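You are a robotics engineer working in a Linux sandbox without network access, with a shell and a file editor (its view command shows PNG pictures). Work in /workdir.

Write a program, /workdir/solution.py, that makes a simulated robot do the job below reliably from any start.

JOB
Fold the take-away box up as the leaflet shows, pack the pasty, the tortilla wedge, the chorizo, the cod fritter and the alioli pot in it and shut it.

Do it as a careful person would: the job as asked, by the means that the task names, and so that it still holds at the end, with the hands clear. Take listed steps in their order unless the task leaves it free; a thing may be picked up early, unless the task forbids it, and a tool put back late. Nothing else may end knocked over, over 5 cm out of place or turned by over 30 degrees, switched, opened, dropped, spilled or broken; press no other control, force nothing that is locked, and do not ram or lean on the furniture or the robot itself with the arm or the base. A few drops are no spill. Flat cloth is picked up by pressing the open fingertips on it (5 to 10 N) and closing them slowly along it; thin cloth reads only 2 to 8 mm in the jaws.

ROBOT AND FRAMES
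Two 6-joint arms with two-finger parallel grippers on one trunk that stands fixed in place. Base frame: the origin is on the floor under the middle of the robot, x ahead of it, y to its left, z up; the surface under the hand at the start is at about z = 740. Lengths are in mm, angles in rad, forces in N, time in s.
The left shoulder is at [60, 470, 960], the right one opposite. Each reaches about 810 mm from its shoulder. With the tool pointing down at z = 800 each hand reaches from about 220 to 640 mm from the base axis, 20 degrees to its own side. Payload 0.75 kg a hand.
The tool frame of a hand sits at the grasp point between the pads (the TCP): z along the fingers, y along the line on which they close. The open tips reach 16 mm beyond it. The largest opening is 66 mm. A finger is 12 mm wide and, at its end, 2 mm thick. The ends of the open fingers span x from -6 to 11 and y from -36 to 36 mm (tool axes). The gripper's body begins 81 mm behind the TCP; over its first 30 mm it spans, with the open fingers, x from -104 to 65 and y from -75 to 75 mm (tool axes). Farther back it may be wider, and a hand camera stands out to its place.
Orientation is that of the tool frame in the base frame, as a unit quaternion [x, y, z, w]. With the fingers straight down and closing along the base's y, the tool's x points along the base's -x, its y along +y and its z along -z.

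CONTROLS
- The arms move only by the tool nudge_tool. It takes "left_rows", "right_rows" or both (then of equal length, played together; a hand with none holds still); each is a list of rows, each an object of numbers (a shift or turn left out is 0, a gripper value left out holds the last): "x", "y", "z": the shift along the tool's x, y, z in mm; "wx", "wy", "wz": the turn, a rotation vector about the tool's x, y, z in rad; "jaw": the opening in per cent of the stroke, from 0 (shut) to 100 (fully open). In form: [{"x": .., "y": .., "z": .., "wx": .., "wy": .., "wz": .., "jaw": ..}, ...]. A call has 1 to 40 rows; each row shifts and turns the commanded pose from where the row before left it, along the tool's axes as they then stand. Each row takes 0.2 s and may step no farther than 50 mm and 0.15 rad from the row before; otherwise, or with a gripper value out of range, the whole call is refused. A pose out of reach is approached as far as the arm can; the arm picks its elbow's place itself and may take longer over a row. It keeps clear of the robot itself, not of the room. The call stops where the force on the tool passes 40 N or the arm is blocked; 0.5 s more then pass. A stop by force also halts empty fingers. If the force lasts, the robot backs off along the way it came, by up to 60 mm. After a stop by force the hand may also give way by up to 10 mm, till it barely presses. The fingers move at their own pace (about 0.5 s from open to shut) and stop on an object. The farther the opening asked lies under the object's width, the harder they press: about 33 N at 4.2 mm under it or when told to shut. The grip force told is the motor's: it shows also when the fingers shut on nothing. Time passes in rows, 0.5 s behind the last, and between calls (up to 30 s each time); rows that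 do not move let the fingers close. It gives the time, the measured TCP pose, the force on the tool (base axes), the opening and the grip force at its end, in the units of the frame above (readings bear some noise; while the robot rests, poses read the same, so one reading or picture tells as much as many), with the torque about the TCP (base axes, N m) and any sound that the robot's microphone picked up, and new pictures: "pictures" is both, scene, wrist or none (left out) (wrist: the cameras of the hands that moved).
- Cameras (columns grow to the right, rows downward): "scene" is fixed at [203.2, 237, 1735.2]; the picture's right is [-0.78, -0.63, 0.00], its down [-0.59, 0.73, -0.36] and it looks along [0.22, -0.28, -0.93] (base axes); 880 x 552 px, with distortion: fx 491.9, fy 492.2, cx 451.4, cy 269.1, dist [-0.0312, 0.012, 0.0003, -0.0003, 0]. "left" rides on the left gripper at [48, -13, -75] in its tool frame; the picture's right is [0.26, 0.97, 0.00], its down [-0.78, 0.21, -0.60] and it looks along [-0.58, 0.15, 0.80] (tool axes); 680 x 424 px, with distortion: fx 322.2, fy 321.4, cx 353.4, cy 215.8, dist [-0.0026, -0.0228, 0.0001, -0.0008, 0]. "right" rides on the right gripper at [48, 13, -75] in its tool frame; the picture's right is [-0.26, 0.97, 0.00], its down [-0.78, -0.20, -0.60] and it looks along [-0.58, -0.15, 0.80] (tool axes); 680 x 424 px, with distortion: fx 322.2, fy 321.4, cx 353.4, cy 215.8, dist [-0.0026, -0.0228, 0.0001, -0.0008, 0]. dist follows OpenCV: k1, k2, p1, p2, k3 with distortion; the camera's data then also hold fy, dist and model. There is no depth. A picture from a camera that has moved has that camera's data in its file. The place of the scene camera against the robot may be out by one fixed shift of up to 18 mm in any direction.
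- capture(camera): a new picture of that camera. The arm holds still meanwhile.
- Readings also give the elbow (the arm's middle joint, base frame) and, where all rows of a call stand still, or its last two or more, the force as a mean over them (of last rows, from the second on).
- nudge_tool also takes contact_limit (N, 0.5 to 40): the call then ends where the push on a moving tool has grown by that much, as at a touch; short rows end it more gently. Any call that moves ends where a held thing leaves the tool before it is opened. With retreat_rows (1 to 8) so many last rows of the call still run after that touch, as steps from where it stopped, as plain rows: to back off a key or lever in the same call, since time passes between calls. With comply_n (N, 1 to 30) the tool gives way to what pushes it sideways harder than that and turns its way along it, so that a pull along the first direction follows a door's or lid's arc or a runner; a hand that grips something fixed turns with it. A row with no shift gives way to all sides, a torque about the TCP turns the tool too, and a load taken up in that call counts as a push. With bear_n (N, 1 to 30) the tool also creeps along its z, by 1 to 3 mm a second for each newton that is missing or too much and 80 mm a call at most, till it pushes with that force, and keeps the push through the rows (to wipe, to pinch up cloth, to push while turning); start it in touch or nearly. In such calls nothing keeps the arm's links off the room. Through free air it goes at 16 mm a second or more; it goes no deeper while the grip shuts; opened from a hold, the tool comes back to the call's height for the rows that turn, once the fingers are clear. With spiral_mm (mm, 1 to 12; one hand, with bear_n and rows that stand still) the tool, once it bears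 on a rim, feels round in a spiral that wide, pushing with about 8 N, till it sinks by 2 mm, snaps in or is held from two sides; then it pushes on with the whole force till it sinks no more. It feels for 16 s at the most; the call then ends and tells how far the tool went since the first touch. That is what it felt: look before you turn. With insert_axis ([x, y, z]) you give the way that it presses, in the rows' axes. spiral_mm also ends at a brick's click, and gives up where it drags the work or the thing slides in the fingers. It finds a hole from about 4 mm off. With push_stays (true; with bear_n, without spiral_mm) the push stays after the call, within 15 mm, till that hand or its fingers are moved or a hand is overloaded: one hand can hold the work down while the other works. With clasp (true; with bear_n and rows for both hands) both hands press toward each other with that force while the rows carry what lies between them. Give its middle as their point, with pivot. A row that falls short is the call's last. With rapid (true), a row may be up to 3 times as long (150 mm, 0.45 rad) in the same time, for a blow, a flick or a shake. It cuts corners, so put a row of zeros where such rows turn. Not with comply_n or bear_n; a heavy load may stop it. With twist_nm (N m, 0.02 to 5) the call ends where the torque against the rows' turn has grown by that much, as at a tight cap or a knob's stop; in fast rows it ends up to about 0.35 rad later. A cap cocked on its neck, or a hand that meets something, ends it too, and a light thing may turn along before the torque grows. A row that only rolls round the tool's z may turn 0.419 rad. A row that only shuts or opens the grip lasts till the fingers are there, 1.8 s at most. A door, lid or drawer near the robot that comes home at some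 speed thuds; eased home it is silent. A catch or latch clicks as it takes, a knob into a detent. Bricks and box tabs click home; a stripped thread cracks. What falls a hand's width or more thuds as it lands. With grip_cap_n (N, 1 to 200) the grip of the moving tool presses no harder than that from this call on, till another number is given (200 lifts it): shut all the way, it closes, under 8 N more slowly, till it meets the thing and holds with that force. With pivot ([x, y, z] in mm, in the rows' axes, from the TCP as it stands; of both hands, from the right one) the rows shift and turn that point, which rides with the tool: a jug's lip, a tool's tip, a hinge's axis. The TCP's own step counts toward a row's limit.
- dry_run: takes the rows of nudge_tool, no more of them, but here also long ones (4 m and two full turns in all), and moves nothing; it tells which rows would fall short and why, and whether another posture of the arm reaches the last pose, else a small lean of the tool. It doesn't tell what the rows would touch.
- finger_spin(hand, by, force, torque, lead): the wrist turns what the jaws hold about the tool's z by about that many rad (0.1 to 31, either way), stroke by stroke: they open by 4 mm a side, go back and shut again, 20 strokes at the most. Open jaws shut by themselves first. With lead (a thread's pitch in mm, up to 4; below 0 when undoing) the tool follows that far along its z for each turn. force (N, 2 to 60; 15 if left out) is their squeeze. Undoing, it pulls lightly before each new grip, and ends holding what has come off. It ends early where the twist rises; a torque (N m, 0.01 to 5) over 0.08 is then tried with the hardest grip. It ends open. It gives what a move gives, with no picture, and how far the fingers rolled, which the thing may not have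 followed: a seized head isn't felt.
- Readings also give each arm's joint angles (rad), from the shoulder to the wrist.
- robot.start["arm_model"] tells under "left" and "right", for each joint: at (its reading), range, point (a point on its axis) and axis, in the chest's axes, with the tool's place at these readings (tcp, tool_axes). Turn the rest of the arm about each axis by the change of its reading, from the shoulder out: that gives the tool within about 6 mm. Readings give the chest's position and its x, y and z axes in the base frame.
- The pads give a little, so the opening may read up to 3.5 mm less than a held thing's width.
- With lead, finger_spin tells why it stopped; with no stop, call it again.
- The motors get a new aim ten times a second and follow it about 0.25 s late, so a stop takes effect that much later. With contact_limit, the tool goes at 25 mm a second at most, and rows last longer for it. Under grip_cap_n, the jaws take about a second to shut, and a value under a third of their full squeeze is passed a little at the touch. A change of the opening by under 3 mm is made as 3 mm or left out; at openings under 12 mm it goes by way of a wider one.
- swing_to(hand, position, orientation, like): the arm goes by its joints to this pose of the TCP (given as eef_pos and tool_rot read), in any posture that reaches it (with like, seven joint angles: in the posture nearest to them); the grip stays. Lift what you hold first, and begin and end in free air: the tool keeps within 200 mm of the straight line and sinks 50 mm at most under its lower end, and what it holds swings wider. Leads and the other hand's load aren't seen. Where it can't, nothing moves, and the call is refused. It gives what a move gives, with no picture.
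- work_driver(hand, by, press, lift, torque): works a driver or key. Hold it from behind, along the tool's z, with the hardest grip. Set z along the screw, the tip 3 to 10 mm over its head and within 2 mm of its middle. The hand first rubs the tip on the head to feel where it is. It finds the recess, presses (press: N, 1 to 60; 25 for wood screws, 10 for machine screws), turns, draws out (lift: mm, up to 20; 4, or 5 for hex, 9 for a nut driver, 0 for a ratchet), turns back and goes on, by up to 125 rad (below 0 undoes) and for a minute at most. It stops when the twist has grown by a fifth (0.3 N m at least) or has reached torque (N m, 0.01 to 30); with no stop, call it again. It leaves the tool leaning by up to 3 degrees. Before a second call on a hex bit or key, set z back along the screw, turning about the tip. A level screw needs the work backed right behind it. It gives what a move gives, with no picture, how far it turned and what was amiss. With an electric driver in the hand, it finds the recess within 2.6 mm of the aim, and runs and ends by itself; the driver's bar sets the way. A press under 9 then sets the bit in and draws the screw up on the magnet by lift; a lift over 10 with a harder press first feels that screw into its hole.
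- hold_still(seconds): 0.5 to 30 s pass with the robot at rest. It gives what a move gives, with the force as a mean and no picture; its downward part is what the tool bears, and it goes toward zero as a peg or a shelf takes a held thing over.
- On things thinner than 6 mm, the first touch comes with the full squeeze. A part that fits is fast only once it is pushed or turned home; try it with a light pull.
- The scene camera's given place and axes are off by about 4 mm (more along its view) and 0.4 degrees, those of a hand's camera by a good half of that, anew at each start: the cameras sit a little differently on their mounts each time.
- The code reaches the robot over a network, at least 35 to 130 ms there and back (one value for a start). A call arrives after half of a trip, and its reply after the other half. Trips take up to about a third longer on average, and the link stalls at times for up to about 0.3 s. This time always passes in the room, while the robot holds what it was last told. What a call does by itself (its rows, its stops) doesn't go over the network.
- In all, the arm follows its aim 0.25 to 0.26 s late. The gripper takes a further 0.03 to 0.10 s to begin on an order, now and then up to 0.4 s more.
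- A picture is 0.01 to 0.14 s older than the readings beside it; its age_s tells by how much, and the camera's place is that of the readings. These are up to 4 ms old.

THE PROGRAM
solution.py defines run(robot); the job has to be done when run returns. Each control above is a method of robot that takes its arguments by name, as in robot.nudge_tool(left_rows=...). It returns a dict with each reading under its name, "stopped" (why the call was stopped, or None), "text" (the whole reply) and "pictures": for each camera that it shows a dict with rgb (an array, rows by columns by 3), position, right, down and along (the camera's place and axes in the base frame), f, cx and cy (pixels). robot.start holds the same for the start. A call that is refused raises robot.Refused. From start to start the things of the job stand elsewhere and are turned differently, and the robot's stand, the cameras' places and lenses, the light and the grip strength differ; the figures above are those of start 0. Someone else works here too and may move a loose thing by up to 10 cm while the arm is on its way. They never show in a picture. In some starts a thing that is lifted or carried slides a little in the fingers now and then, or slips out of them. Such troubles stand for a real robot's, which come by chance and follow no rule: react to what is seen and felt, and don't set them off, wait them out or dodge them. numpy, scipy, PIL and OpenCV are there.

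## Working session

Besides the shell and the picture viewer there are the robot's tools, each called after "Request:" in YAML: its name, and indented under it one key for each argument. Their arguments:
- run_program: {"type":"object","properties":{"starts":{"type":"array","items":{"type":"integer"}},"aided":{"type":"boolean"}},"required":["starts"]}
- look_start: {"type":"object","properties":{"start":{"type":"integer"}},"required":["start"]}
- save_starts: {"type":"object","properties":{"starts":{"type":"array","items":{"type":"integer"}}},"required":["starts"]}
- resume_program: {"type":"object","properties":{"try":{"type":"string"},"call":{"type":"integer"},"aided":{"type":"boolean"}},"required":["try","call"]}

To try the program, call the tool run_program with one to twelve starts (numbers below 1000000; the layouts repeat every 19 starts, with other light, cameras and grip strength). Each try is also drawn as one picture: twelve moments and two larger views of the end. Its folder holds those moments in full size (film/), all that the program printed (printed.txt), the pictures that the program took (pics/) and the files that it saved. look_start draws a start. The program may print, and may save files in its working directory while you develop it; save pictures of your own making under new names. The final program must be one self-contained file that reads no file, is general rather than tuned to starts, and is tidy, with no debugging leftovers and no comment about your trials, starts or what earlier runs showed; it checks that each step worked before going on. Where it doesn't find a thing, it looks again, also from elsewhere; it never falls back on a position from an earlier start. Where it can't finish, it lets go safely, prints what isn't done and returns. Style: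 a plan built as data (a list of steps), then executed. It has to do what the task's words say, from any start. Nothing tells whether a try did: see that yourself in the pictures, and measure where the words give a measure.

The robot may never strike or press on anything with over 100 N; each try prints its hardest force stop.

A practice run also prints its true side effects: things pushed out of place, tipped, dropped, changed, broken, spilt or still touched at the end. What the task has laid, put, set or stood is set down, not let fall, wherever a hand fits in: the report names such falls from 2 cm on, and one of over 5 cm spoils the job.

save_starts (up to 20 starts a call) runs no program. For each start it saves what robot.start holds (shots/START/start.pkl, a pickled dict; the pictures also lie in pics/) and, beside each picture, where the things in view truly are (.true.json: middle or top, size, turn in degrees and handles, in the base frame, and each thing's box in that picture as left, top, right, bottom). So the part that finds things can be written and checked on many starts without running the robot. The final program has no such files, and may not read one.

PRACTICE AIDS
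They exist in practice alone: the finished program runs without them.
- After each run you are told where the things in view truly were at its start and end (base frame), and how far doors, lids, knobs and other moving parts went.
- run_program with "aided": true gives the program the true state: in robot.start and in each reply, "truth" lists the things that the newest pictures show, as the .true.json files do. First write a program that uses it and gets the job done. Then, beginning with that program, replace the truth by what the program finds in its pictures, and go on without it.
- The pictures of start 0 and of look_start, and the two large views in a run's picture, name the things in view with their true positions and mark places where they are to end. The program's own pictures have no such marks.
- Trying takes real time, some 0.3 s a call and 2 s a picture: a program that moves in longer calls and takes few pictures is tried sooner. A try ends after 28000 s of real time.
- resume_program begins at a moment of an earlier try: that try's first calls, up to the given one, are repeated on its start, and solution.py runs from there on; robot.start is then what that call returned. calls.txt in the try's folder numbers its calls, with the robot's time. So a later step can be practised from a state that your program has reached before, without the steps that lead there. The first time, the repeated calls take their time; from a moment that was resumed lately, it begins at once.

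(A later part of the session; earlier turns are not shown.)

```bash
cd /workdir; python3 final.py; sed -n '/^# -* folding the lid\|^# -* the lid/,/^# -* shutting/p' solution.py | head -400; grep -n "^# ---" solution.py
```

```text
undefined set() unused {'run'}
attributes never read set() | lines 1767 longest 136 semicolons ['fit first tells how each arm truly stands against its readings. PLAN, at the end, lists the steps; each is checked,', '    The origin is the middle of the floor; y points to the front wall and x to the far side.', '    The fresh crease is stiff and needs a deep grip; a shallow one then leaves the hand room to fold it all the way.']
# ---------------------------------------------------------------- folding the lid

def pin(bench, arm):
    """Holds the floor down with both fingertips, leaning away from the lid, unless the hand does so already."""
    if not arm.push.any():
        poses = [Pose(bench.box.place((0, -30, CARD)), R, vec(-0.6 if R[2, 0] > 0 else 8.9, 0, 16), OPEN)
                 for R in (bench.box.R @ hand(closing, 28, -90) for closing in (0, 180))]
        bench.press(arm, max(poses, key=lambda pose: bench.ease(arm, [pose])), 24)


def raise_back(bench):
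    """With the floor pinned, the right hand works the back wall up by way of the lid, and then lets go of that."""
    right = bench.right
    box, flap = bring(bench, 395, 140)

    def at(wall, lid, bend):
        return flap(box.folded({"back": wall, "lid": lid, "flap": bend}))

    pin(bench, bench.left)
    now = [box.folds.get(panel, 0) for panel in ("back", "lid", "flap")]
    bench.line(right, sweep(at, [now, (25, 36, 0), (58, 25, -9)], 3.5))
    bench.call("hold_still", seconds=3)
    bench.line(right, sweep(at, [(58, 25, -9), (28, 28, 0)], 3.5))
    last = at(28, 28, 0)._replace(gap=OPEN)
    bench.line(right, [last] * 3 + [last.drawn_back(45)], loose=True)
    bench.box, bench.way_down = box.folded({"back": 20, "lid": 25, "flap": 0}), []
    bench.lift_off(bench.left)
    park(bench, right)


def lid_place(bench, x=395):
    """Where the box stands with its front to the right, for the work on the lid."""
    return bench.box.lying(x, max(30, bench.tray + 125), -180)


def turn_round(bench):
    """Turns the box by a side wall, the lid passing on the robot's side, till its front faces the food."""
    arm, box, goal = bench.left, bench.box, lid_place(bench)

    def at(b, z, gap=None):
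        return Pose(b.place((97, -45, z)), b.R @ hand(180), gap=gap)

    start = (box.yaw - 90) % -360 + 90
    turned = goal.p[0], max(goal.p[1], min(box.p[1], 110)), -180
    way = [box.lying(x + (440 - x) * np.sin(rad(yaw)) ** 2, y, yaw) for x, y, yaw in np.linspace((*box.p[:2], start), turned, 25)]
    bench.approach(arm, at(box, 90, 40))
    bench.line(arm, [at(box, 24)], step=15)
    bench.line(arm, [at(box, 24, 0)] * 3, grip_cap_n=200)
    check_grip(arm, "side")
    for part in np.array_split(np.array(way + [goal]), 4):
        bench.line(arm, [at(b, 27) for b in part])
        bench.box = part[-1]
    bench.line(arm, [at(goal, 24)] + [at(goal, 24, 40)] * 3 + [at(goal, 95)], step=15)
    bench.vantage = 400, 100, 68
    if not lies_at(bench.look("lid"), goal, 20, 8):
        raise Trouble("the box has not come round")


def slanted(panel, edge, bearing, inner):
    """A grip that comes over this point of a panel's edge."""
    return Grip(panel, tuple(vec(*edge) + 23 * (rz(rad(bearing)) @ EX)[:2]), bearing, inner)


def fold_on_lid(bench, choices):
    """Folds a wing or the flap by the grip and to the angle, of those given, that suit the left arm best."""
    arm = bench.left
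    pin(bench, bench.right)
    box = bench.look()

    def merit(choice):
        grip, top = choice
        poses = [grip.pose(box, back=45)] + [grip.pose(box.folded({grip.panel: a})) for a in steps(0, top, by=10)]
        return min(bench.ease(arm, poses), 1) + top / 25

    grip, top = max(choices, key=merit)
    first, rest = box.folds.get(grip.panel, 0), 0.55 * top

    def at(angle, **options):
        return grip.pose(box.folded({grip.panel: angle}), **options)

    bench.travel(arm, at(first, back=45, gap=50), box)
    bench.line(arm, [at(first)], step=15)
    bench.line(arm, [at(first, gap=0)] * 3)
    check_grip(arm, grip.panel)
    bench.line(arm, [at(a) for a in steps(first, top)], step=30)
    bench.call("hold_still", seconds=3)
    bench.line(arm, [at(a) for a in steps(top, rest + 8, by=6)] + [at(rest + 4, gap=30), at(rest), at(rest, back=50)],
               step=30, loose=True)
    bench.box = box.folded({grip.panel: rest})


def fold_wing(bench, wing, sign):
    fold_on_lid(bench, [(slanted(wing, (sign * 128, -323), 90 + sign * 15, inner), 132) for inner in (1, -1)])


def fold_flap(bench):
    fold_on_lid(bench, [(slanted("flap", (x, -382.5), 90 + slant, inner), top)
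                        for top in (138, 125) for slant in (30, 20, 40) for x in (-45, 0) for inner in (1, -1)])


def nip_wing(bench, wing, sign):
    """Takes the wing and the lid by their outer faces and presses the crease between them, so that it stays square."""
    arm, box = bench.left, bench.box
    pin(bench, bench.right)

    def poses(inner):
        def at(angle, wide, back):
            shape = box.folded({wing: angle})
            a, b = shape.place((sign * 120, -300, -wide), wing), shape.place((sign * 64, -300, -wide), "lid")
            down, inward = shape.frame("lid")[1][:, 1], unit((a + b) / 2 - shape.place((sign * 92, -300, CARD / 2), "lid"))
            R = axes(np.cos(rad(22)) * down + np.sin(rad(22)) * inward, inner * (a - b))
            return Pose((a + b) / 2 - back * R[:, 2], R, gap=min(np.linalg.norm(a - b) + 0.8, OPEN))

        rest = box.folds[wing]
        return ([at(rest, 12, 70)], sweep(at, [(rest, 12, 70), (rest, 12, 0), (rest, 0, 0), (164, 0, 0)], (5, 4, 15)),
                sweep(at, [(164, 0, 0), (100, 3, 0), (92, 12, 0), (92, 12, 70)], (12, 6, 25)))

    (ready,), fold, leave = max(map(poses, (1, -1)), key=lambda parts: bench.ease(arm, sum(parts, [])))
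    bench.travel(arm, ready, box)
    bench.line(arm, fold, step=30, loose=True)
    bench.call("hold_still", seconds=3)
    bench.line(arm, leave, step=30, loose=True)
    bench.box = box.folded({wing: 91})


def draw_near(bench):
    """Takes the pinned box along over the table, to where the right hand reaches all of it."""
    arm, goal = bench.right, lid_place(bench, 370)
    pin(bench, arm)
    pose = riding(arm, bench.box)
    beyond = goal.lying(*(goal.p + 8 * unit(goal.p - bench.box.p))[:2], goal.yaw)
    bench.line(arm, [pose(beyond, 0.7 * arm.push)], step=10)
    bench.box = goal
    bench.lift_off(arm)
    park(bench, arm)
    if not lies_at(bench.look(), goal, 22, 8):
        raise Trouble("the box has not come along")


# ---------------------------------------------------------------- packing

TRAY_FLOOR = TABLE + 4
LIFT = 58  # takes a food over the walls of the box


class Food(NamedTuple):
    length: float
    width: float
    hue: float  # from 0 for red to 1 for yellow
    widest: tuple  # the heights between which it has about its full outline
    hold: float  # the height of the fingertips that take it
    slot: tuple  # its place on the floor of the box


POT = "alioli pot"
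FOODS = {"pasty": Food(72, 39, 0.59, (3, 9), 2, (45, 35)),
         "tortilla wedge": Food(79, 40, 0.68, (19, 26), 5, (-44, 34)),
         "chorizo": Food(80, 27, 0.2, (8, 17), 5, (2, 12)),
         "cod fritter": Food(56, 41, 0.52, (10, 19), 5, (-43, -50)),
         POT: Food(49, 49, None, (31, 31), 12, (42, -51))}


class Spot(NamedTuple):
    """Where a food stands, and the bearing of its length in degrees."""
    point: np.ndarray
    bearing: float


def top_view(view, image, middle, reach, height):
    """The image laid out on a level plane, a millimetre to a cell."""
    span = np.arange(-reach, reach + 1.0)
    points = np.stack(np.meshgrid(span + middle[0], span + middle[1], [TRAY_FLOOR + height]), -1)[:, :, 0]
    return sample(image, view.project(points))


def find_pot(view, middle, reach):
    """The pot is known by the green word on its white lid."""
    green, light, kind = (top_view(view, image, middle, reach, FOODS[POT].widest[1])
                          for image in (view.colour[..., 1] - view.colour[..., 0], view.light, view.kind))
    stroke = np.ones((13, 13), np.uint8)
    paper = cv2.morphologyEx(light, cv2.MORPH_CLOSE, stroke) + 0.05
    ink = np.maximum(cv2.morphologyEx(np.maximum(green, 0), cv2.MORPH_TOPHAT, stroke) / paper - 0.015, 0) * (light < 0.85 * paper)
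    r = np.hypot(*np.mgrid[-29:30, -29:30])
    disc, ring, lid, beyond = (band / band.sum() for band in (r < 19, abs(r - 21) < 1.3, abs(r - 22.5) < 2, abs(r - 27) < 2))
    score = cv2.filter2D(ink, -1, disc - ring) * (cv2.filter2D((kind < -0.5).astype(np.float32), -1, ring) > 0.93)
    if score.max() < 0.0015:
        return None
    rim = np.where(score > 0.7 * score.max(), cv2.filter2D(paper, -1, lid - beyond), -1)
    return Spot(vec(*(np.unravel_index(rim.argmax(), rim.shape)[::-1] + middle[:2] - reach), TRAY_FLOOR), 90)


def food_mask(view, name, middle, reach):
    """Where, on the level plane, the picture shows food at all the heights at which this one is widest."""
    coloured = ((view.tint > 0.2) & (cv2.GaussianBlur(view.colour[..., 0], (0, 0), 1.0) > 0.25)).astype(np.float32)
    return np.all([top_view(view, coloured, middle, reach, height) > 0.5 for height in FOODS[name].widest], 0)


def find_food(view, name, middle, reach):
    """The spot of this food within reach of the middle, by its colour and size, or None."""
    if name == POT:
        return find_pot(view, middle, reach)
    red, green, blue = cv2.split(cv2.GaussianBlur(view.colour, (0, 0), 1.0))
    mask = food_mask(view, name, middle, reach)
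    hues = top_view(view, (green - blue) / np.maximum(red - blue, 0.05), middle, reach, FOODS[name].widest[1])
    count, labels = cv2.connectedComponents(cv2.morphologyEx(mask.astype(np.uint8), cv2.MORPH_OPEN, np.ones((5, 5))))
    best, least = None, 14
    for label in range(1, count):
        cells = np.argwhere(labels == label)[:, ::-1].astype(float)
        if len(cells) < 600:
            continue
        across, along = np.linalg.eigh(np.cov(cells.T))[1].T
        length, width, hue = np.ptp(cells @ along), np.ptp(cells @ across), np.median(hues[labels == label])
        costs = {other: ((length - food.length) / 5) ** 2 + ((width - food.width) / 4) ** 2 + ((hue - food.hue) / 0.06) ** 2
                 for other, food in FOODS.items() if other != POT}
        if min(costs, key=costs.get) == name and costs[name] < least:
            waist = cells[np.abs((cells - cells.mean(0)) @ along) < 5] @ across
            centre = along * (cells @ along).mean() + across * (waist.min() + waist.max()) / 2
            best = Spot(vec(*(centre + middle[:2] - reach), TRAY_FLOOR), np.degrees(np.arctan2(along[1], along[0])) % 180)
            least = costs[name]
    return best


def seek(bench, names):
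    """Looks for these foods with the right hand's camera: first where they were or beside the blank, then farther round."""
    known = [bench.foods[name].point for name in names if name in bench.foods]
    middle = np.mean(known, 0) if known else vec(bench.edge + 210, -240, TABLE)
    wanted = list(names)
    for shift in ((0, 0, 0), (60, -50, 0), (-60, 50, 0), (0, 150, 0), (0, 280, 0)):
        target = middle + shift
        bench.watch(bench.right, target, 310, 180, 74)
        view = bench.views(bench.right)[0]
        for name in list(wanted):
            spot = find_food(view, name, target, 210)
            if spot:
                bench.foods[name] = spot
                wanted.remove(name)
        if not wanted:
            return
    raise Trouble(f"the {wanted[0]} is not to be seen")


def find_tray(bench):
    seek(bench, list(FOODS))
    bench.tray = np.median([spot.point[1] for spot in bench.foods.values()]) + 68
    park(bench, bench.right)


def slot_of(box, name):
    return Spot(box.place((*FOODS[name].slot, CARD)), (box.yaw + 90) % 180)


def is_packed(box, spot):
    return np.abs((spot.point - box.p) @ box.R)[:2].max() < 80


class Style(NamedTuple):
    """How a food is held: the jaws one way round or the other, leaning along it, and turned at the tray and at the box."""
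    flip: float
    lean: float
    turns: tuple

    def pose(self, spots, share, height, gap=None):
        """The fingertips across the food, so high above its foot, when it has come this share of the way."""
        point = (1 - share) * spots[0].point + share * spots[1].point
        bearing = np.interp(share, (0, 1), [spot.bearing + more for spot, more in zip(spots, self.turns)])
        return Pose(point + height * EZ, hand(bearing - 90 + self.flip, self.lean, bearing), gap=gap)


def best_style(bench, name, spots):
    """The way to hold this food that suits the arm best, all along from the one spot to the other, or None."""
    arm, food, walls = bench.right, FOODS[name], bench.box.distances(but="floor")

    def merit(style):
        carried = [style.pose(spots, share, food.hold + LIFT) for share in np.linspace(0, 1, 9)]
        ends = [style.pose(spots, share, food.hold) for share in (0, 1)]
        ease = min(bench.ease(arm, ends[:1] + carried + ends[1:]), 1)
        for pose in ends if ease > -np.inf else ():
            points, sizes = arm.balls(arm.posture(pose), food.width + 6)
            ease = min(ease, 0.7 + (walls(points) - sizes).min() / 12)
        return ease - style.lean / 100

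    turns = itertools.product((-90, -75, -105), (0, 20, 45, -20, -45, -90)) if name == POT else ((0, 0), (180, 0), (-180, 0))
    style = max(itertools.starmap(Style, itertools.product((0, 180), (0, 10, 18, 25, 32), turns)), key=merit)
    return style if merit(style) > (0.3 if is_packed(bench.box, spots[0]) else -0.5) else None


def pack(bench, name):
    """Takes one food with a light grip and sets it down in its place in the box."""
    arm, food = bench.right, FOODS[name]
    seek(bench, [name])
    spots = [bench.foods[name], slot_of(bench.box, name)]
    style, low, high = best_style(bench, name, spots), food.hold - 1.5 * bench.grasps[name], food.hold + LIFT
    if is_packed(bench.box, spots[0]) and (style is None or np.linalg.norm(spots[0].point - spots[1].point) < 18):
        return  # it has slipped into the box, and is best left where it lies

    def at(share, height, gap=None):
        if style is None:
            raise Trouble(f"the {name} is out of reach")
        return style.pose(spots, share, height, gap)

    def overlooking(share):
        return at(share, high + 5, OPEN)._replace(local=fingertip(0, 0) - 15 * EX)

    bench.travel(arm, overlooking(0), bench.box)
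    spots[1] = slot_of(bench.look(), name)
    for _ in range(3):
        before, seen = spots[0], find_food(bench.views(arm)[0], name, spots[0].point, 90)
        if seen is None:
            raise Trouble(f"the {name} is no longer there")
        turned = (seen.bearing - before.bearing + 90) % 180 - 90
        spots[0] = bench.foods[name] = Spot(seen.point, before.bearing + turned)
        if np.linalg.norm(seen.point - before.point) < 8:
            break
        style = best_style(bench, name, spots)
        bench.travel(arm, overlooking(0), bench.box)
    bench.line(arm, [at(0, 45, min(food.width + 13, OPEN)), at(0, low + 10)], step=10)
    bench.line(arm, [at(0, low)] * 2, step=4)
    bench.line(arm, [at(0, low, 0)] * 10, grip_cap_n=4)
    bench.grasps[name] += 1
    held = arm.gap
    if not 0.45 * food.width < held < food.width + 6:
        raise Trouble(f"the {name} is not in the hand")
    bench.way_down = [at(0, high), at(0, low)]
    bench.line(arm, [at(0, high)], step=10)
    bench.line(arm, [at(share, high) for share in np.linspace(0, 1, 9)[1:]], step=15)
    if arm.gap < 0.4 * food.width:
        raise Trouble(f"the {name} has left the hand")
    bench.foods[name], bench.way_down = spots[1], []
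    bench.line(arm, [at(1, low + 10)], step=10, loose=True)
    bench.line(arm, [at(1, low + 1)] * 2, step=3, loose=True)
    bench.line(arm, [at(1, low + 1, arm.gap + 12)] * 4 + [at(1, high), overlooking(1)], step=10, grip_cap_n=200)
    view = bench.views(arm)[0]
    seen = find_food(view, name, spots[1].point, 90)
    if seen and is_packed(bench.box, seen):
        bench.foods[name] = seen
    elif name == POT or food_mask(view, name, spots[1].point, 6).mean() < 0.6:
        raise Trouble(f"the {name} is not to be seen in the box")


# ---------------------------------------------------------------- shutting
19:# ---------------------------------------------------------------- geometry
88:# ---------------------------------------------------------------- the arms
419:# ---------------------------------------------------------------- the box
511:# ---------------------------------------------------------------- seeing
914:# ---------------------------------------------------------------- folding the base
1253:# ---------------------------------------------------------------- folding the lid
1392:# ---------------------------------------------------------------- packing
1592:# ---------------------------------------------------------------- shutting
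1678:# ---------------------------------------------------------------- the plan
```

```bash
cd /workdir; cat dev/fake.py; sed -n 511,775p solution.py
```

```text
"""Offline dry run of the whole plan: python3 fake.py [starts]"""
import pickle,sys,json,glob,time,numpy as np
ns={}; exec(open('/workdir/solution.py').read(),ns); globals().update(ns)
for k in('say','note','report','tell'): ns[k]=lambda *a,**k:None
if os.environ.get('NOTE'): ns['note']=lambda *a,**k: print('    ',*a) if 'Style' in str(a) or 'ease' in str(a) or 'Grip' in str(a) else None
class Fake(Bench):
    def anchor(s,a): pass
    def call(s,*a,**k): pass
    def play(s,paths,**o):
        for arm,path in paths.items():
            m=s.m.setdefault(arm.side[0],dict(jump=0,reach=0,q4=9,lim=9,room=999,rows=0))
            m['room']=min(m['room'],s.clearance(arm,30,None,False)([p[0] for p in path]).min())
            for q,_,_,g in path:
                p,R=arm.forward(q); m['jump']=max(m['jump'],np.abs(q-arm.aim).max()); m['reach']=max(m['reach'],np.linalg.norm(p-R[:,2]*WRIST_TO_TCP-arm.shoulder)); m['q4']=min(m['q4'],q[4]); m['lim']=min(m['lim'],np.minimum(q-JOINT_RANGE[:,0],JOINT_RANGE[:,1]-q).min())
                arm.aim=arm.q=q; m['rows']+=1
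                if g is not None: arm.gap=max(g,2) if 'grip_cap_n' not in o or o['grip_cap_n']>5 else s.width
            arm.push=path[-1][2]
    def views(s,arm,p=None): return [None,None]
    def overview(s): return None
    def look(s,*c,arm=None):
        s.watch(s.left,(s.box.p+s.box.place((0,-246,0),'lid')/2)/1.5,*s.vantage); return s.box
def dry(n,verbose=False,only=''):
    st=pickle.load(open(f'/workdir/shots/{n}/start.pkl','rb')); d=json.load(open(glob.glob(f'/workdir/shots/{n}/pics/*scene.true.json')[0])); d=d.get('things',d) if isinstance(d,dict) else d; T={x['name']:x for x in d}
    b=Fake(type('R',(),dict(start=st))); t=T['take-away box']; tr=T['black order tray']['centre']; b.clicks=2
    b.box=Box(vec(*t['centre'][:2],TABLE),rz(rad(t['yaw']-180))); b.edge=tr[0]-210; b.far=max(b.far,b.box.p[0]+175)
    F={k:Spot(vec(tr[0]+dx,tr[1],TRAY_FLOOR),90+a) for k,dx,a in(('pasty',-122,4),('tortilla wedge',-60,0),('chorizo',2,-6),('cod fritter',60,8),(POT,122,0))}
    ns['find_food']=lambda v,name,m,r: b.foods.get(name,F[name]); ns['scan_fold']=lambda v,b,p:b; ns['fit_camera']=lambda v,*a:(type('V',(),dict(place=None)),None); ns['agreement']=lambda *a:(100,0); ns['fit_arm']=lambda arm,s,box,u:(arm.errors,box,0)
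    for step in PLAN[1:]:
        b.m={}; t0=time.time()
        if step.do is pack: b.width=FOODS[step.given[0]].width
        try:
            step.do(b,*step.given)
            if step.folds: b.look()
        except Trouble as e: print(n,step.name,'TROUBLE',e)
        bad=any(m['jump']>.45 or m['reach']>600 or m['q4']<.2 or m['lim']<.1 or m['room']<8 for m in b.m.values())
        if verbose or bad or (only and only in step.name): print(n,step.name[:28],*[s+' '+' '.join(f'{k} {v:.2f}' if abs(v)<5 else f'{k} {v:.0f}' for k,v in m.items()) for s,m in b.m.items()],'%.1fs'%(time.time()-t0),sep=' | ')
if __name__=='__main__':
    for n in sys.argv[1:]: dry(int(n),len(sys.argv)==2)
# ---------------------------------------------------------------- seeing

def table_colour(picture):
    rgb = np.reshape(picture["rgb"], (-1, 3))
    return np.median(rgb[rgb[:, 2] >= np.percentile(rgb[:, 2], 94)], 0)


class View:
    """A picture, sorted into card and table, and the true place of its camera; white is how that camera shows the table."""

    def __init__(self, picture, place, white):
        self.place = place
        self.focal, self.centre = vec(picture["f"], picture.get("fy", picture["f"])), vec(picture["cx"], picture["cy"])
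        self.distortion = picture.get("dist", np.zeros(5))
        rgb = cv2.GaussianBlur(np.asarray(picture["rgb"], np.float32), (0, 0), 0.7)
        self.colour = rgb / np.float32(white * max(table_colour(picture)[2] / white[2], 0.75))
        smooth = cv2.GaussianBlur(self.colour, (0, 0), 1.0)
        self.light = smooth.mean(2)
        self.tint = (smooth[..., 0] - smooth[..., 2]) / (smooth.sum(2) + 0.03)
        card = (self.tint > 0.07) & (self.tint < 0.3) & (self.light > 0.16)
        self.kind = card * np.float32(1) - ((self.tint < 0.055) & (self.light > 0.45))  # card 1, table -1, else 0

    def moved(self, place):
        view = copy.copy(self)
        view.place = place
        return view

    def project(self, points):
        """The pixels of these points; those that lie far out of view are drawn in toward it."""
        local = (points - self.place[0]) @ self.place[1]
        xy = local[..., :2] / np.maximum(local[..., 2:], 10)
        r2 = np.minimum((xy ** 2).sum(-1, keepdims=True), 2.0)
        k1, k2, p1, p2, k3 = self.distortion
        skew = 2 * (xy @ vec(p2, p1))[..., None] * xy + r2 * vec(p2, p1)
        return (xy * (1 + r2 * (k1 + r2 * (k2 + r2 * k3))) + skew) * self.focal + self.centre


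def sample(image, pixels):
    return map_coordinates(image, [pixels[..., 1], pixels[..., 0]], order=1)


def rim_points():
    """Points round each panel of the flat blank, on both faces: the panel's number, the point, and its edge's way."""
    found = []
    for number, (parent, point, out, outline) in enumerate(PANELS.values()):
        for a, b in zip(outline, np.roll(outline, -1, 0)):
            if parent and abs(((a + b) / 2 - point[:2]) @ out[:2]) < 1:
                continue  # the edge along its own crease tells nothing of a panel
            length = np.linalg.norm(b - a)
            way = (b - a) / max(length, 1)
            found += [[number, *(a + way * t), 0, *way, 0] for t in np.arange(4, length - 3, 6)]
    found = np.array(found)
    return np.tile(found[:, 0].astype(int), 2), np.vstack([found[:, 1:4], found[:, 1:4] + CARD * EZ]), np.tile(found[:, 4:], (2, 1))


RIM_PANEL, RIM_POINT, RIM_WAY = rim_points()


def rim_places(box, which, along=0.0):
    shifts, turns = map(np.array, zip(*map(box.frame, PANELS)))
    panels = RIM_PANEL[which]
    return shifts[panels] + np.einsum("nij,nj->ni", turns[panels], RIM_POINT[which] + along * RIM_WAY[which])


class Edges(NamedTuple):
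    """Rim points of the box, their pixels in a picture, and the outward normals there."""
    which: np.ndarray
    pixels: np.ndarray
    normals: np.ndarray

    def misfit(self, view, box):
        return ((view.project(rim_places(box, self.which)) - self.pixels) * self.normals).sum(1)


def silhouette(view, box):
    mask = np.zeros(view.kind.shape, np.float32)
    for name, (*_, corners) in PANELS.items():
        for z in (0, CARD):
            pixels = view.project(box.place(np.c_[corners, np.full(len(corners), z)], name))
            cv2.fillPoly(mask, [np.round(np.clip(pixels, -3000, 3000) * 8).astype(np.int32)], 1, shift=3)
    return mask


def outline(view, box):
    """Where the box ought to stand out against its background."""
    mask = silhouette(view, box)
    which = np.arange(len(RIM_PANEL))
    pixels = view.project(rim_places(box, which))
    ways = view.project(rim_places(box, which, 1.0)) - pixels
    normals = ways[:, ::-1] * (1, -1) / (np.linalg.norm(ways, axis=1)[:, None] + 1e-9)
    normals *= np.where(sample(mask, pixels + 5 * normals) > sample(mask, pixels - 5 * normals), -1, 1)[:, None]
    outermost = ((pixels - np.roll(pixels, len(pixels) // 2, 0)) * normals).sum(1) >= 0
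    free = sum(sample(mask, pixels + k * normals) for k in (2.5, 5, 8)) < 0.2
    framed = ((pixels > 6) & (pixels < np.subtract(mask.shape[::-1], 7))).all(1)
    keep = outermost & free & framed & (sample(mask, pixels - 4 * normals) > 0.9)
    return Edges(which[keep], pixels[keep], normals[keep])


def strongest_step(score, pixels, normals, reach):
    """For profiles taken every half pixel along the normals: which have a peak, and at which pixel."""
    offsets = np.arange(-reach, reach + 0.1, 0.5)
    k = np.clip((score * (1 - 0.6 * np.abs(offsets) / reach)).argmax(1), 1, len(offsets) - 2)
    before, peak, after = (score[np.arange(len(k)), k + d] for d in (-1, 0, 1))
    fine = np.clip(0.5 * (before - after) / np.minimum(before - 2 * peak + after, -1e-6), -1, 1)
    return np.minimum(before, after) > 0, pixels + normals * (offsets[k] + fine / 2)[:, None]


def profiles(image, pixels, normals, reach, shift):
    return sample(image, pixels[:, None] + normals[:, None] * (np.arange(-reach, reach + 0.1, 0.5) + shift)[:, None])


def find_edges(view, box, reach):
    """The steps from card to table that lie within reach of the box's outline, in pixels."""
    which, pixels, normals = outline(view, box)

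    def along(image, shift):
        return profiles(image, pixels, normals, reach, shift)

    blue = view.colour[..., 2]
    step = along(blue, 0.7) - along(blue, -0.7) + along(view.tint, -1) - along(view.tint, 1)
    good, pixels = strongest_step(step * (along(view.kind, -3.5) > 0.5) * (along(view.kind, 3) < -0.5), pixels, normals, reach)
    return Edges(which[good], pixels[good], normals[good])


def settle(residuals, x, spread, scale):
    """Robust least squares for values that are thought to lie within their spread of zero."""
    for _ in range(4):
        r = residuals(x)
        slopes = np.transpose([residuals(x + d) - r for d in np.diag(spread) / 1000]) * 1000
        weights = 0.25 / (scale ** 2 + r ** 2)
        normal = slopes.T @ (slopes * weights[:, None]) + np.eye(len(x))
        x = x - spread * np.linalg.solve(normal, slopes.T @ (weights * r) + x / spread)
    return x


def align(state, spread, reaches):
    """Fits the values for which state gives the box and the views of it, from coarse to fine."""
    x = np.zeros(len(spread))
    for reach in reaches:
        box, views = state(x)
        found = [find_edges(view, box, reach) for view in views]

        def residuals(values):
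            box, views = state(values)
            return np.concatenate([edges.misfit(view, box) for edges, view in zip(found, views)])

        x = settle(residuals, x, spread, reach / 6)
    return x, found


def agreement(view, box):
    """How many points of the outline the picture bears out, and how many it belies."""
    _, pixels, normals = outline(view, box)
    inside, outside = sample(view.kind, pixels - 4 * normals), sample(view.kind, pixels + 4 * normals)
    return np.sum((inside > 0.5) & (outside < -0.5)), np.sum((inside < -0.5) | (outside > 0.5))


def search(views, box, reach):
    """The box shifted within reach and turned to where its outline parts card from table best."""
    span, turns = np.arange(-reach, reach + 1, 10.0), np.arange(-36, 37, 4)
    shifts = np.stack(np.meshgrid(span, span, [0.0]), -1).reshape(-1, 1, 3)
    scores = np.zeros((len(turns), len(shifts)))
    for view in views:
        which, pixels, normals = (values[::4] for values in outline(view, box))
        points = rim_places(box, which)
        depth = (points - view.place[0]) @ view.place[1][:, 2:]
        across = normals @ view.place[1][:, :2].T * (depth > 0)
        for k, angle in enumerate(turns):
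            for side in (-1, 1):
                probes = box.p + (points + 9 * side * across - box.p) @ rz(rad(angle)).T
                scores[k] -= side * sample(view.kind, view.project(probes + shifts)).sum(1)
    k, i = np.unravel_index(scores.argmax(), scores.shape)
    return Box(box.p + shifts[i, 0], rz(rad(turns[k])) @ box.R, box.folds)


def fit_box(views, box, spreads):
    """The box as the views show it; spreads tells by how many degrees each crease may be out."""

    def state(x):
        folds = {name: box.folds.get(name, 0) + change for name, change in zip(spreads, x[3:])}
        return Box(box.p + vec(x[0], x[1], 0), rz(rad(x[2])) @ box.R, folds), views

    return state(align(state, vec(12, 12, 4, *spreads.values()), (30, 18, 10, 5, 3))[0])[0]


def fit_camera(view, box, shift, swing):
    """The view with its camera put where the flat blank shows it to be, and the edges that show it."""
    p, R = view.place

    def state(x):
        return box, [view.moved((p + x[:3], turn(x[3:]) @ R))]

    reaches = [reach for reach in (50, 35, 20, 10, 5, 3) if reach <= swing * 1000 + 14]
    x, (edges,) = align(state, np.repeat((shift, swing), 3), reaches)
    return state(x)[1][0], edges


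def finger_rims():
    """Points on the edges of the open fingers that a hand's camera sees, with the edges' ways and the fingers' middles."""
    points, ways, middles = [], [], []
    for side in (-1, 1):
        y = fingertip(1, OPEN)[1]
        for start, way, count in (((-0.6, y, 16), (-0.354, 0.096, -1), 16), ((-0.6, y, 16), (0.53, 0, 0), 8),
                                  ((8.9, y + 2.9, 16), (0.21, 0.4, -1), 16)):
            points += [(vec(*start) + 2 * k * vec(*way)) * (1, side, 1) for k in range(1, count + 1)]
            ways += [vec(*way) * (1, side, 1)] * count
            middles += [vec(3.5, side * y, 0)] * count
    return np.array(points), np.array(ways), np.array(middles)


def finger_misfit(arm, views):
    """A function that tells, for errors of the arm, how far the fingers would show from where they do."""
    points, ways, middles = finger_rims()
    light = np.mean([view.colour.mean(2) for view in views], 0)

    def misfit(errors):
        return ((views[0].moved(arm.lens(errors)).project(points) - found) * normals).sum(1)[good]

    errors = np.zeros(len(ARM_SPREAD))
    for reach in (16, 8, 3):
        view = views[0].moved(arm.lens(errors))
        pixels = view.project(points)
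        normals = (view.project(points + ways) - pixels)[:, ::-1] * (1, -1)
        normals *= (np.sign(((pixels - view.project(middles)) * normals).sum(1)) / np.linalg.norm(normals, axis=1))[:, None]
        step = profiles(light, pixels, normals, reach, 0.7) - profiles(light, pixels, normals, reach, -0.7)
        good, found = strongest_step(step * (step > 0.03) * (profiles(light, pixels, normals, reach, -3) < 0.3), pixels, normals, reach)
        errors = settle(misfit, errors, ARM_SPREAD, reach / 6)
    return misfit


ARM_SPREAD = vec(0.02, 0.01, 0.01, 0.04, 0.04, 0.04, 6, 6, 6, 2.5, 2.5, 2.5, 0.004, 0.004, 0.004)


def fit_arm(arm, sights, box, unsure):
    """The arm's errors and the blank's place that explain the sights (readings, view, edges), and what they leave over."""
    fingers = finger_misfit(arm, [view for _, view, _ in sights])

    def blank(x):
        return Box(box.p + vec(x[-3], x[-2], 0), rz(rad(x[-1])) @ box.R)

    def outlines(x):
        return np.concatenate([edges.misfit(view.moved(arm.camera(q, x)), blank(x)) for q, view, edges in sights])

    x, spread = np.r_[arm.errors, 0, 0, 0], np.r_[ARM_SPREAD, vec(15, 15, 1) * unsure]
    for scale in (20, 4, 1.5):
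        x = settle(lambda x: np.r_[outlines(x), fingers(x) * 2 * scale], x, spread, scale)
    return x[:-3], blank(x), np.percentile(np.abs(outlines(x)), 75)


def mismatch(view, box):
    """The area, in square millimetres, in which the picture shows card for table or table for card."""
    mask = silhouette(view, box)
    wrong = np.where(mask > 0, view.kind < -0.5, view.kind > 0.5).astype(np.uint8)
    scale = np.linalg.norm(box.p - view.place[0]) / view.focal[0]
    return cv2.erode(wrong, np.ones((3, 3), np.uint8)).sum() * scale ** 2


def scan_fold(views, box, panel):
    """The box with this crease at the angle that the views bear out best, or as it is if they bear that out as well."""

    def cost(shape):
        return sum(mismatch(view, shape) for view in views)

    best = min((box.folded({panel: angle}) for angle in range(0, 110, 8)), key=cost)
    return best if cost(best) < cost(box) - 200 else box
```

```bash
cd /workdir/dev; sed -i 's/^import pickle,sys,json,glob,time,numpy as np/import os,pickle,sys,json,glob,time,numpy as np/' fake.py; timeout 550 python3 fake.py 0 7 2>&1 | tail -12 | cut -c1-200; cp ../solution.py ../sol_final_a.py
```

```text
0 | fold the far wing | l jump 0.17 reach 520 q4 0.54 lim 0.30 room 6 rows 123 | 0.1s
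7 | take hold of the flap | l jump 0.07 reach 529 q4 0.59 lim 0.27 room 37 rows 172 | r jump 0.79 reach 502 q4 0.16 lim 0.43 room 25 rows 112 | 0.1s
7 | fold the far wing | l jump 0.17 reach 520 q4 0.54 lim 0.31 room 6 rows 123 | 0.1s
```

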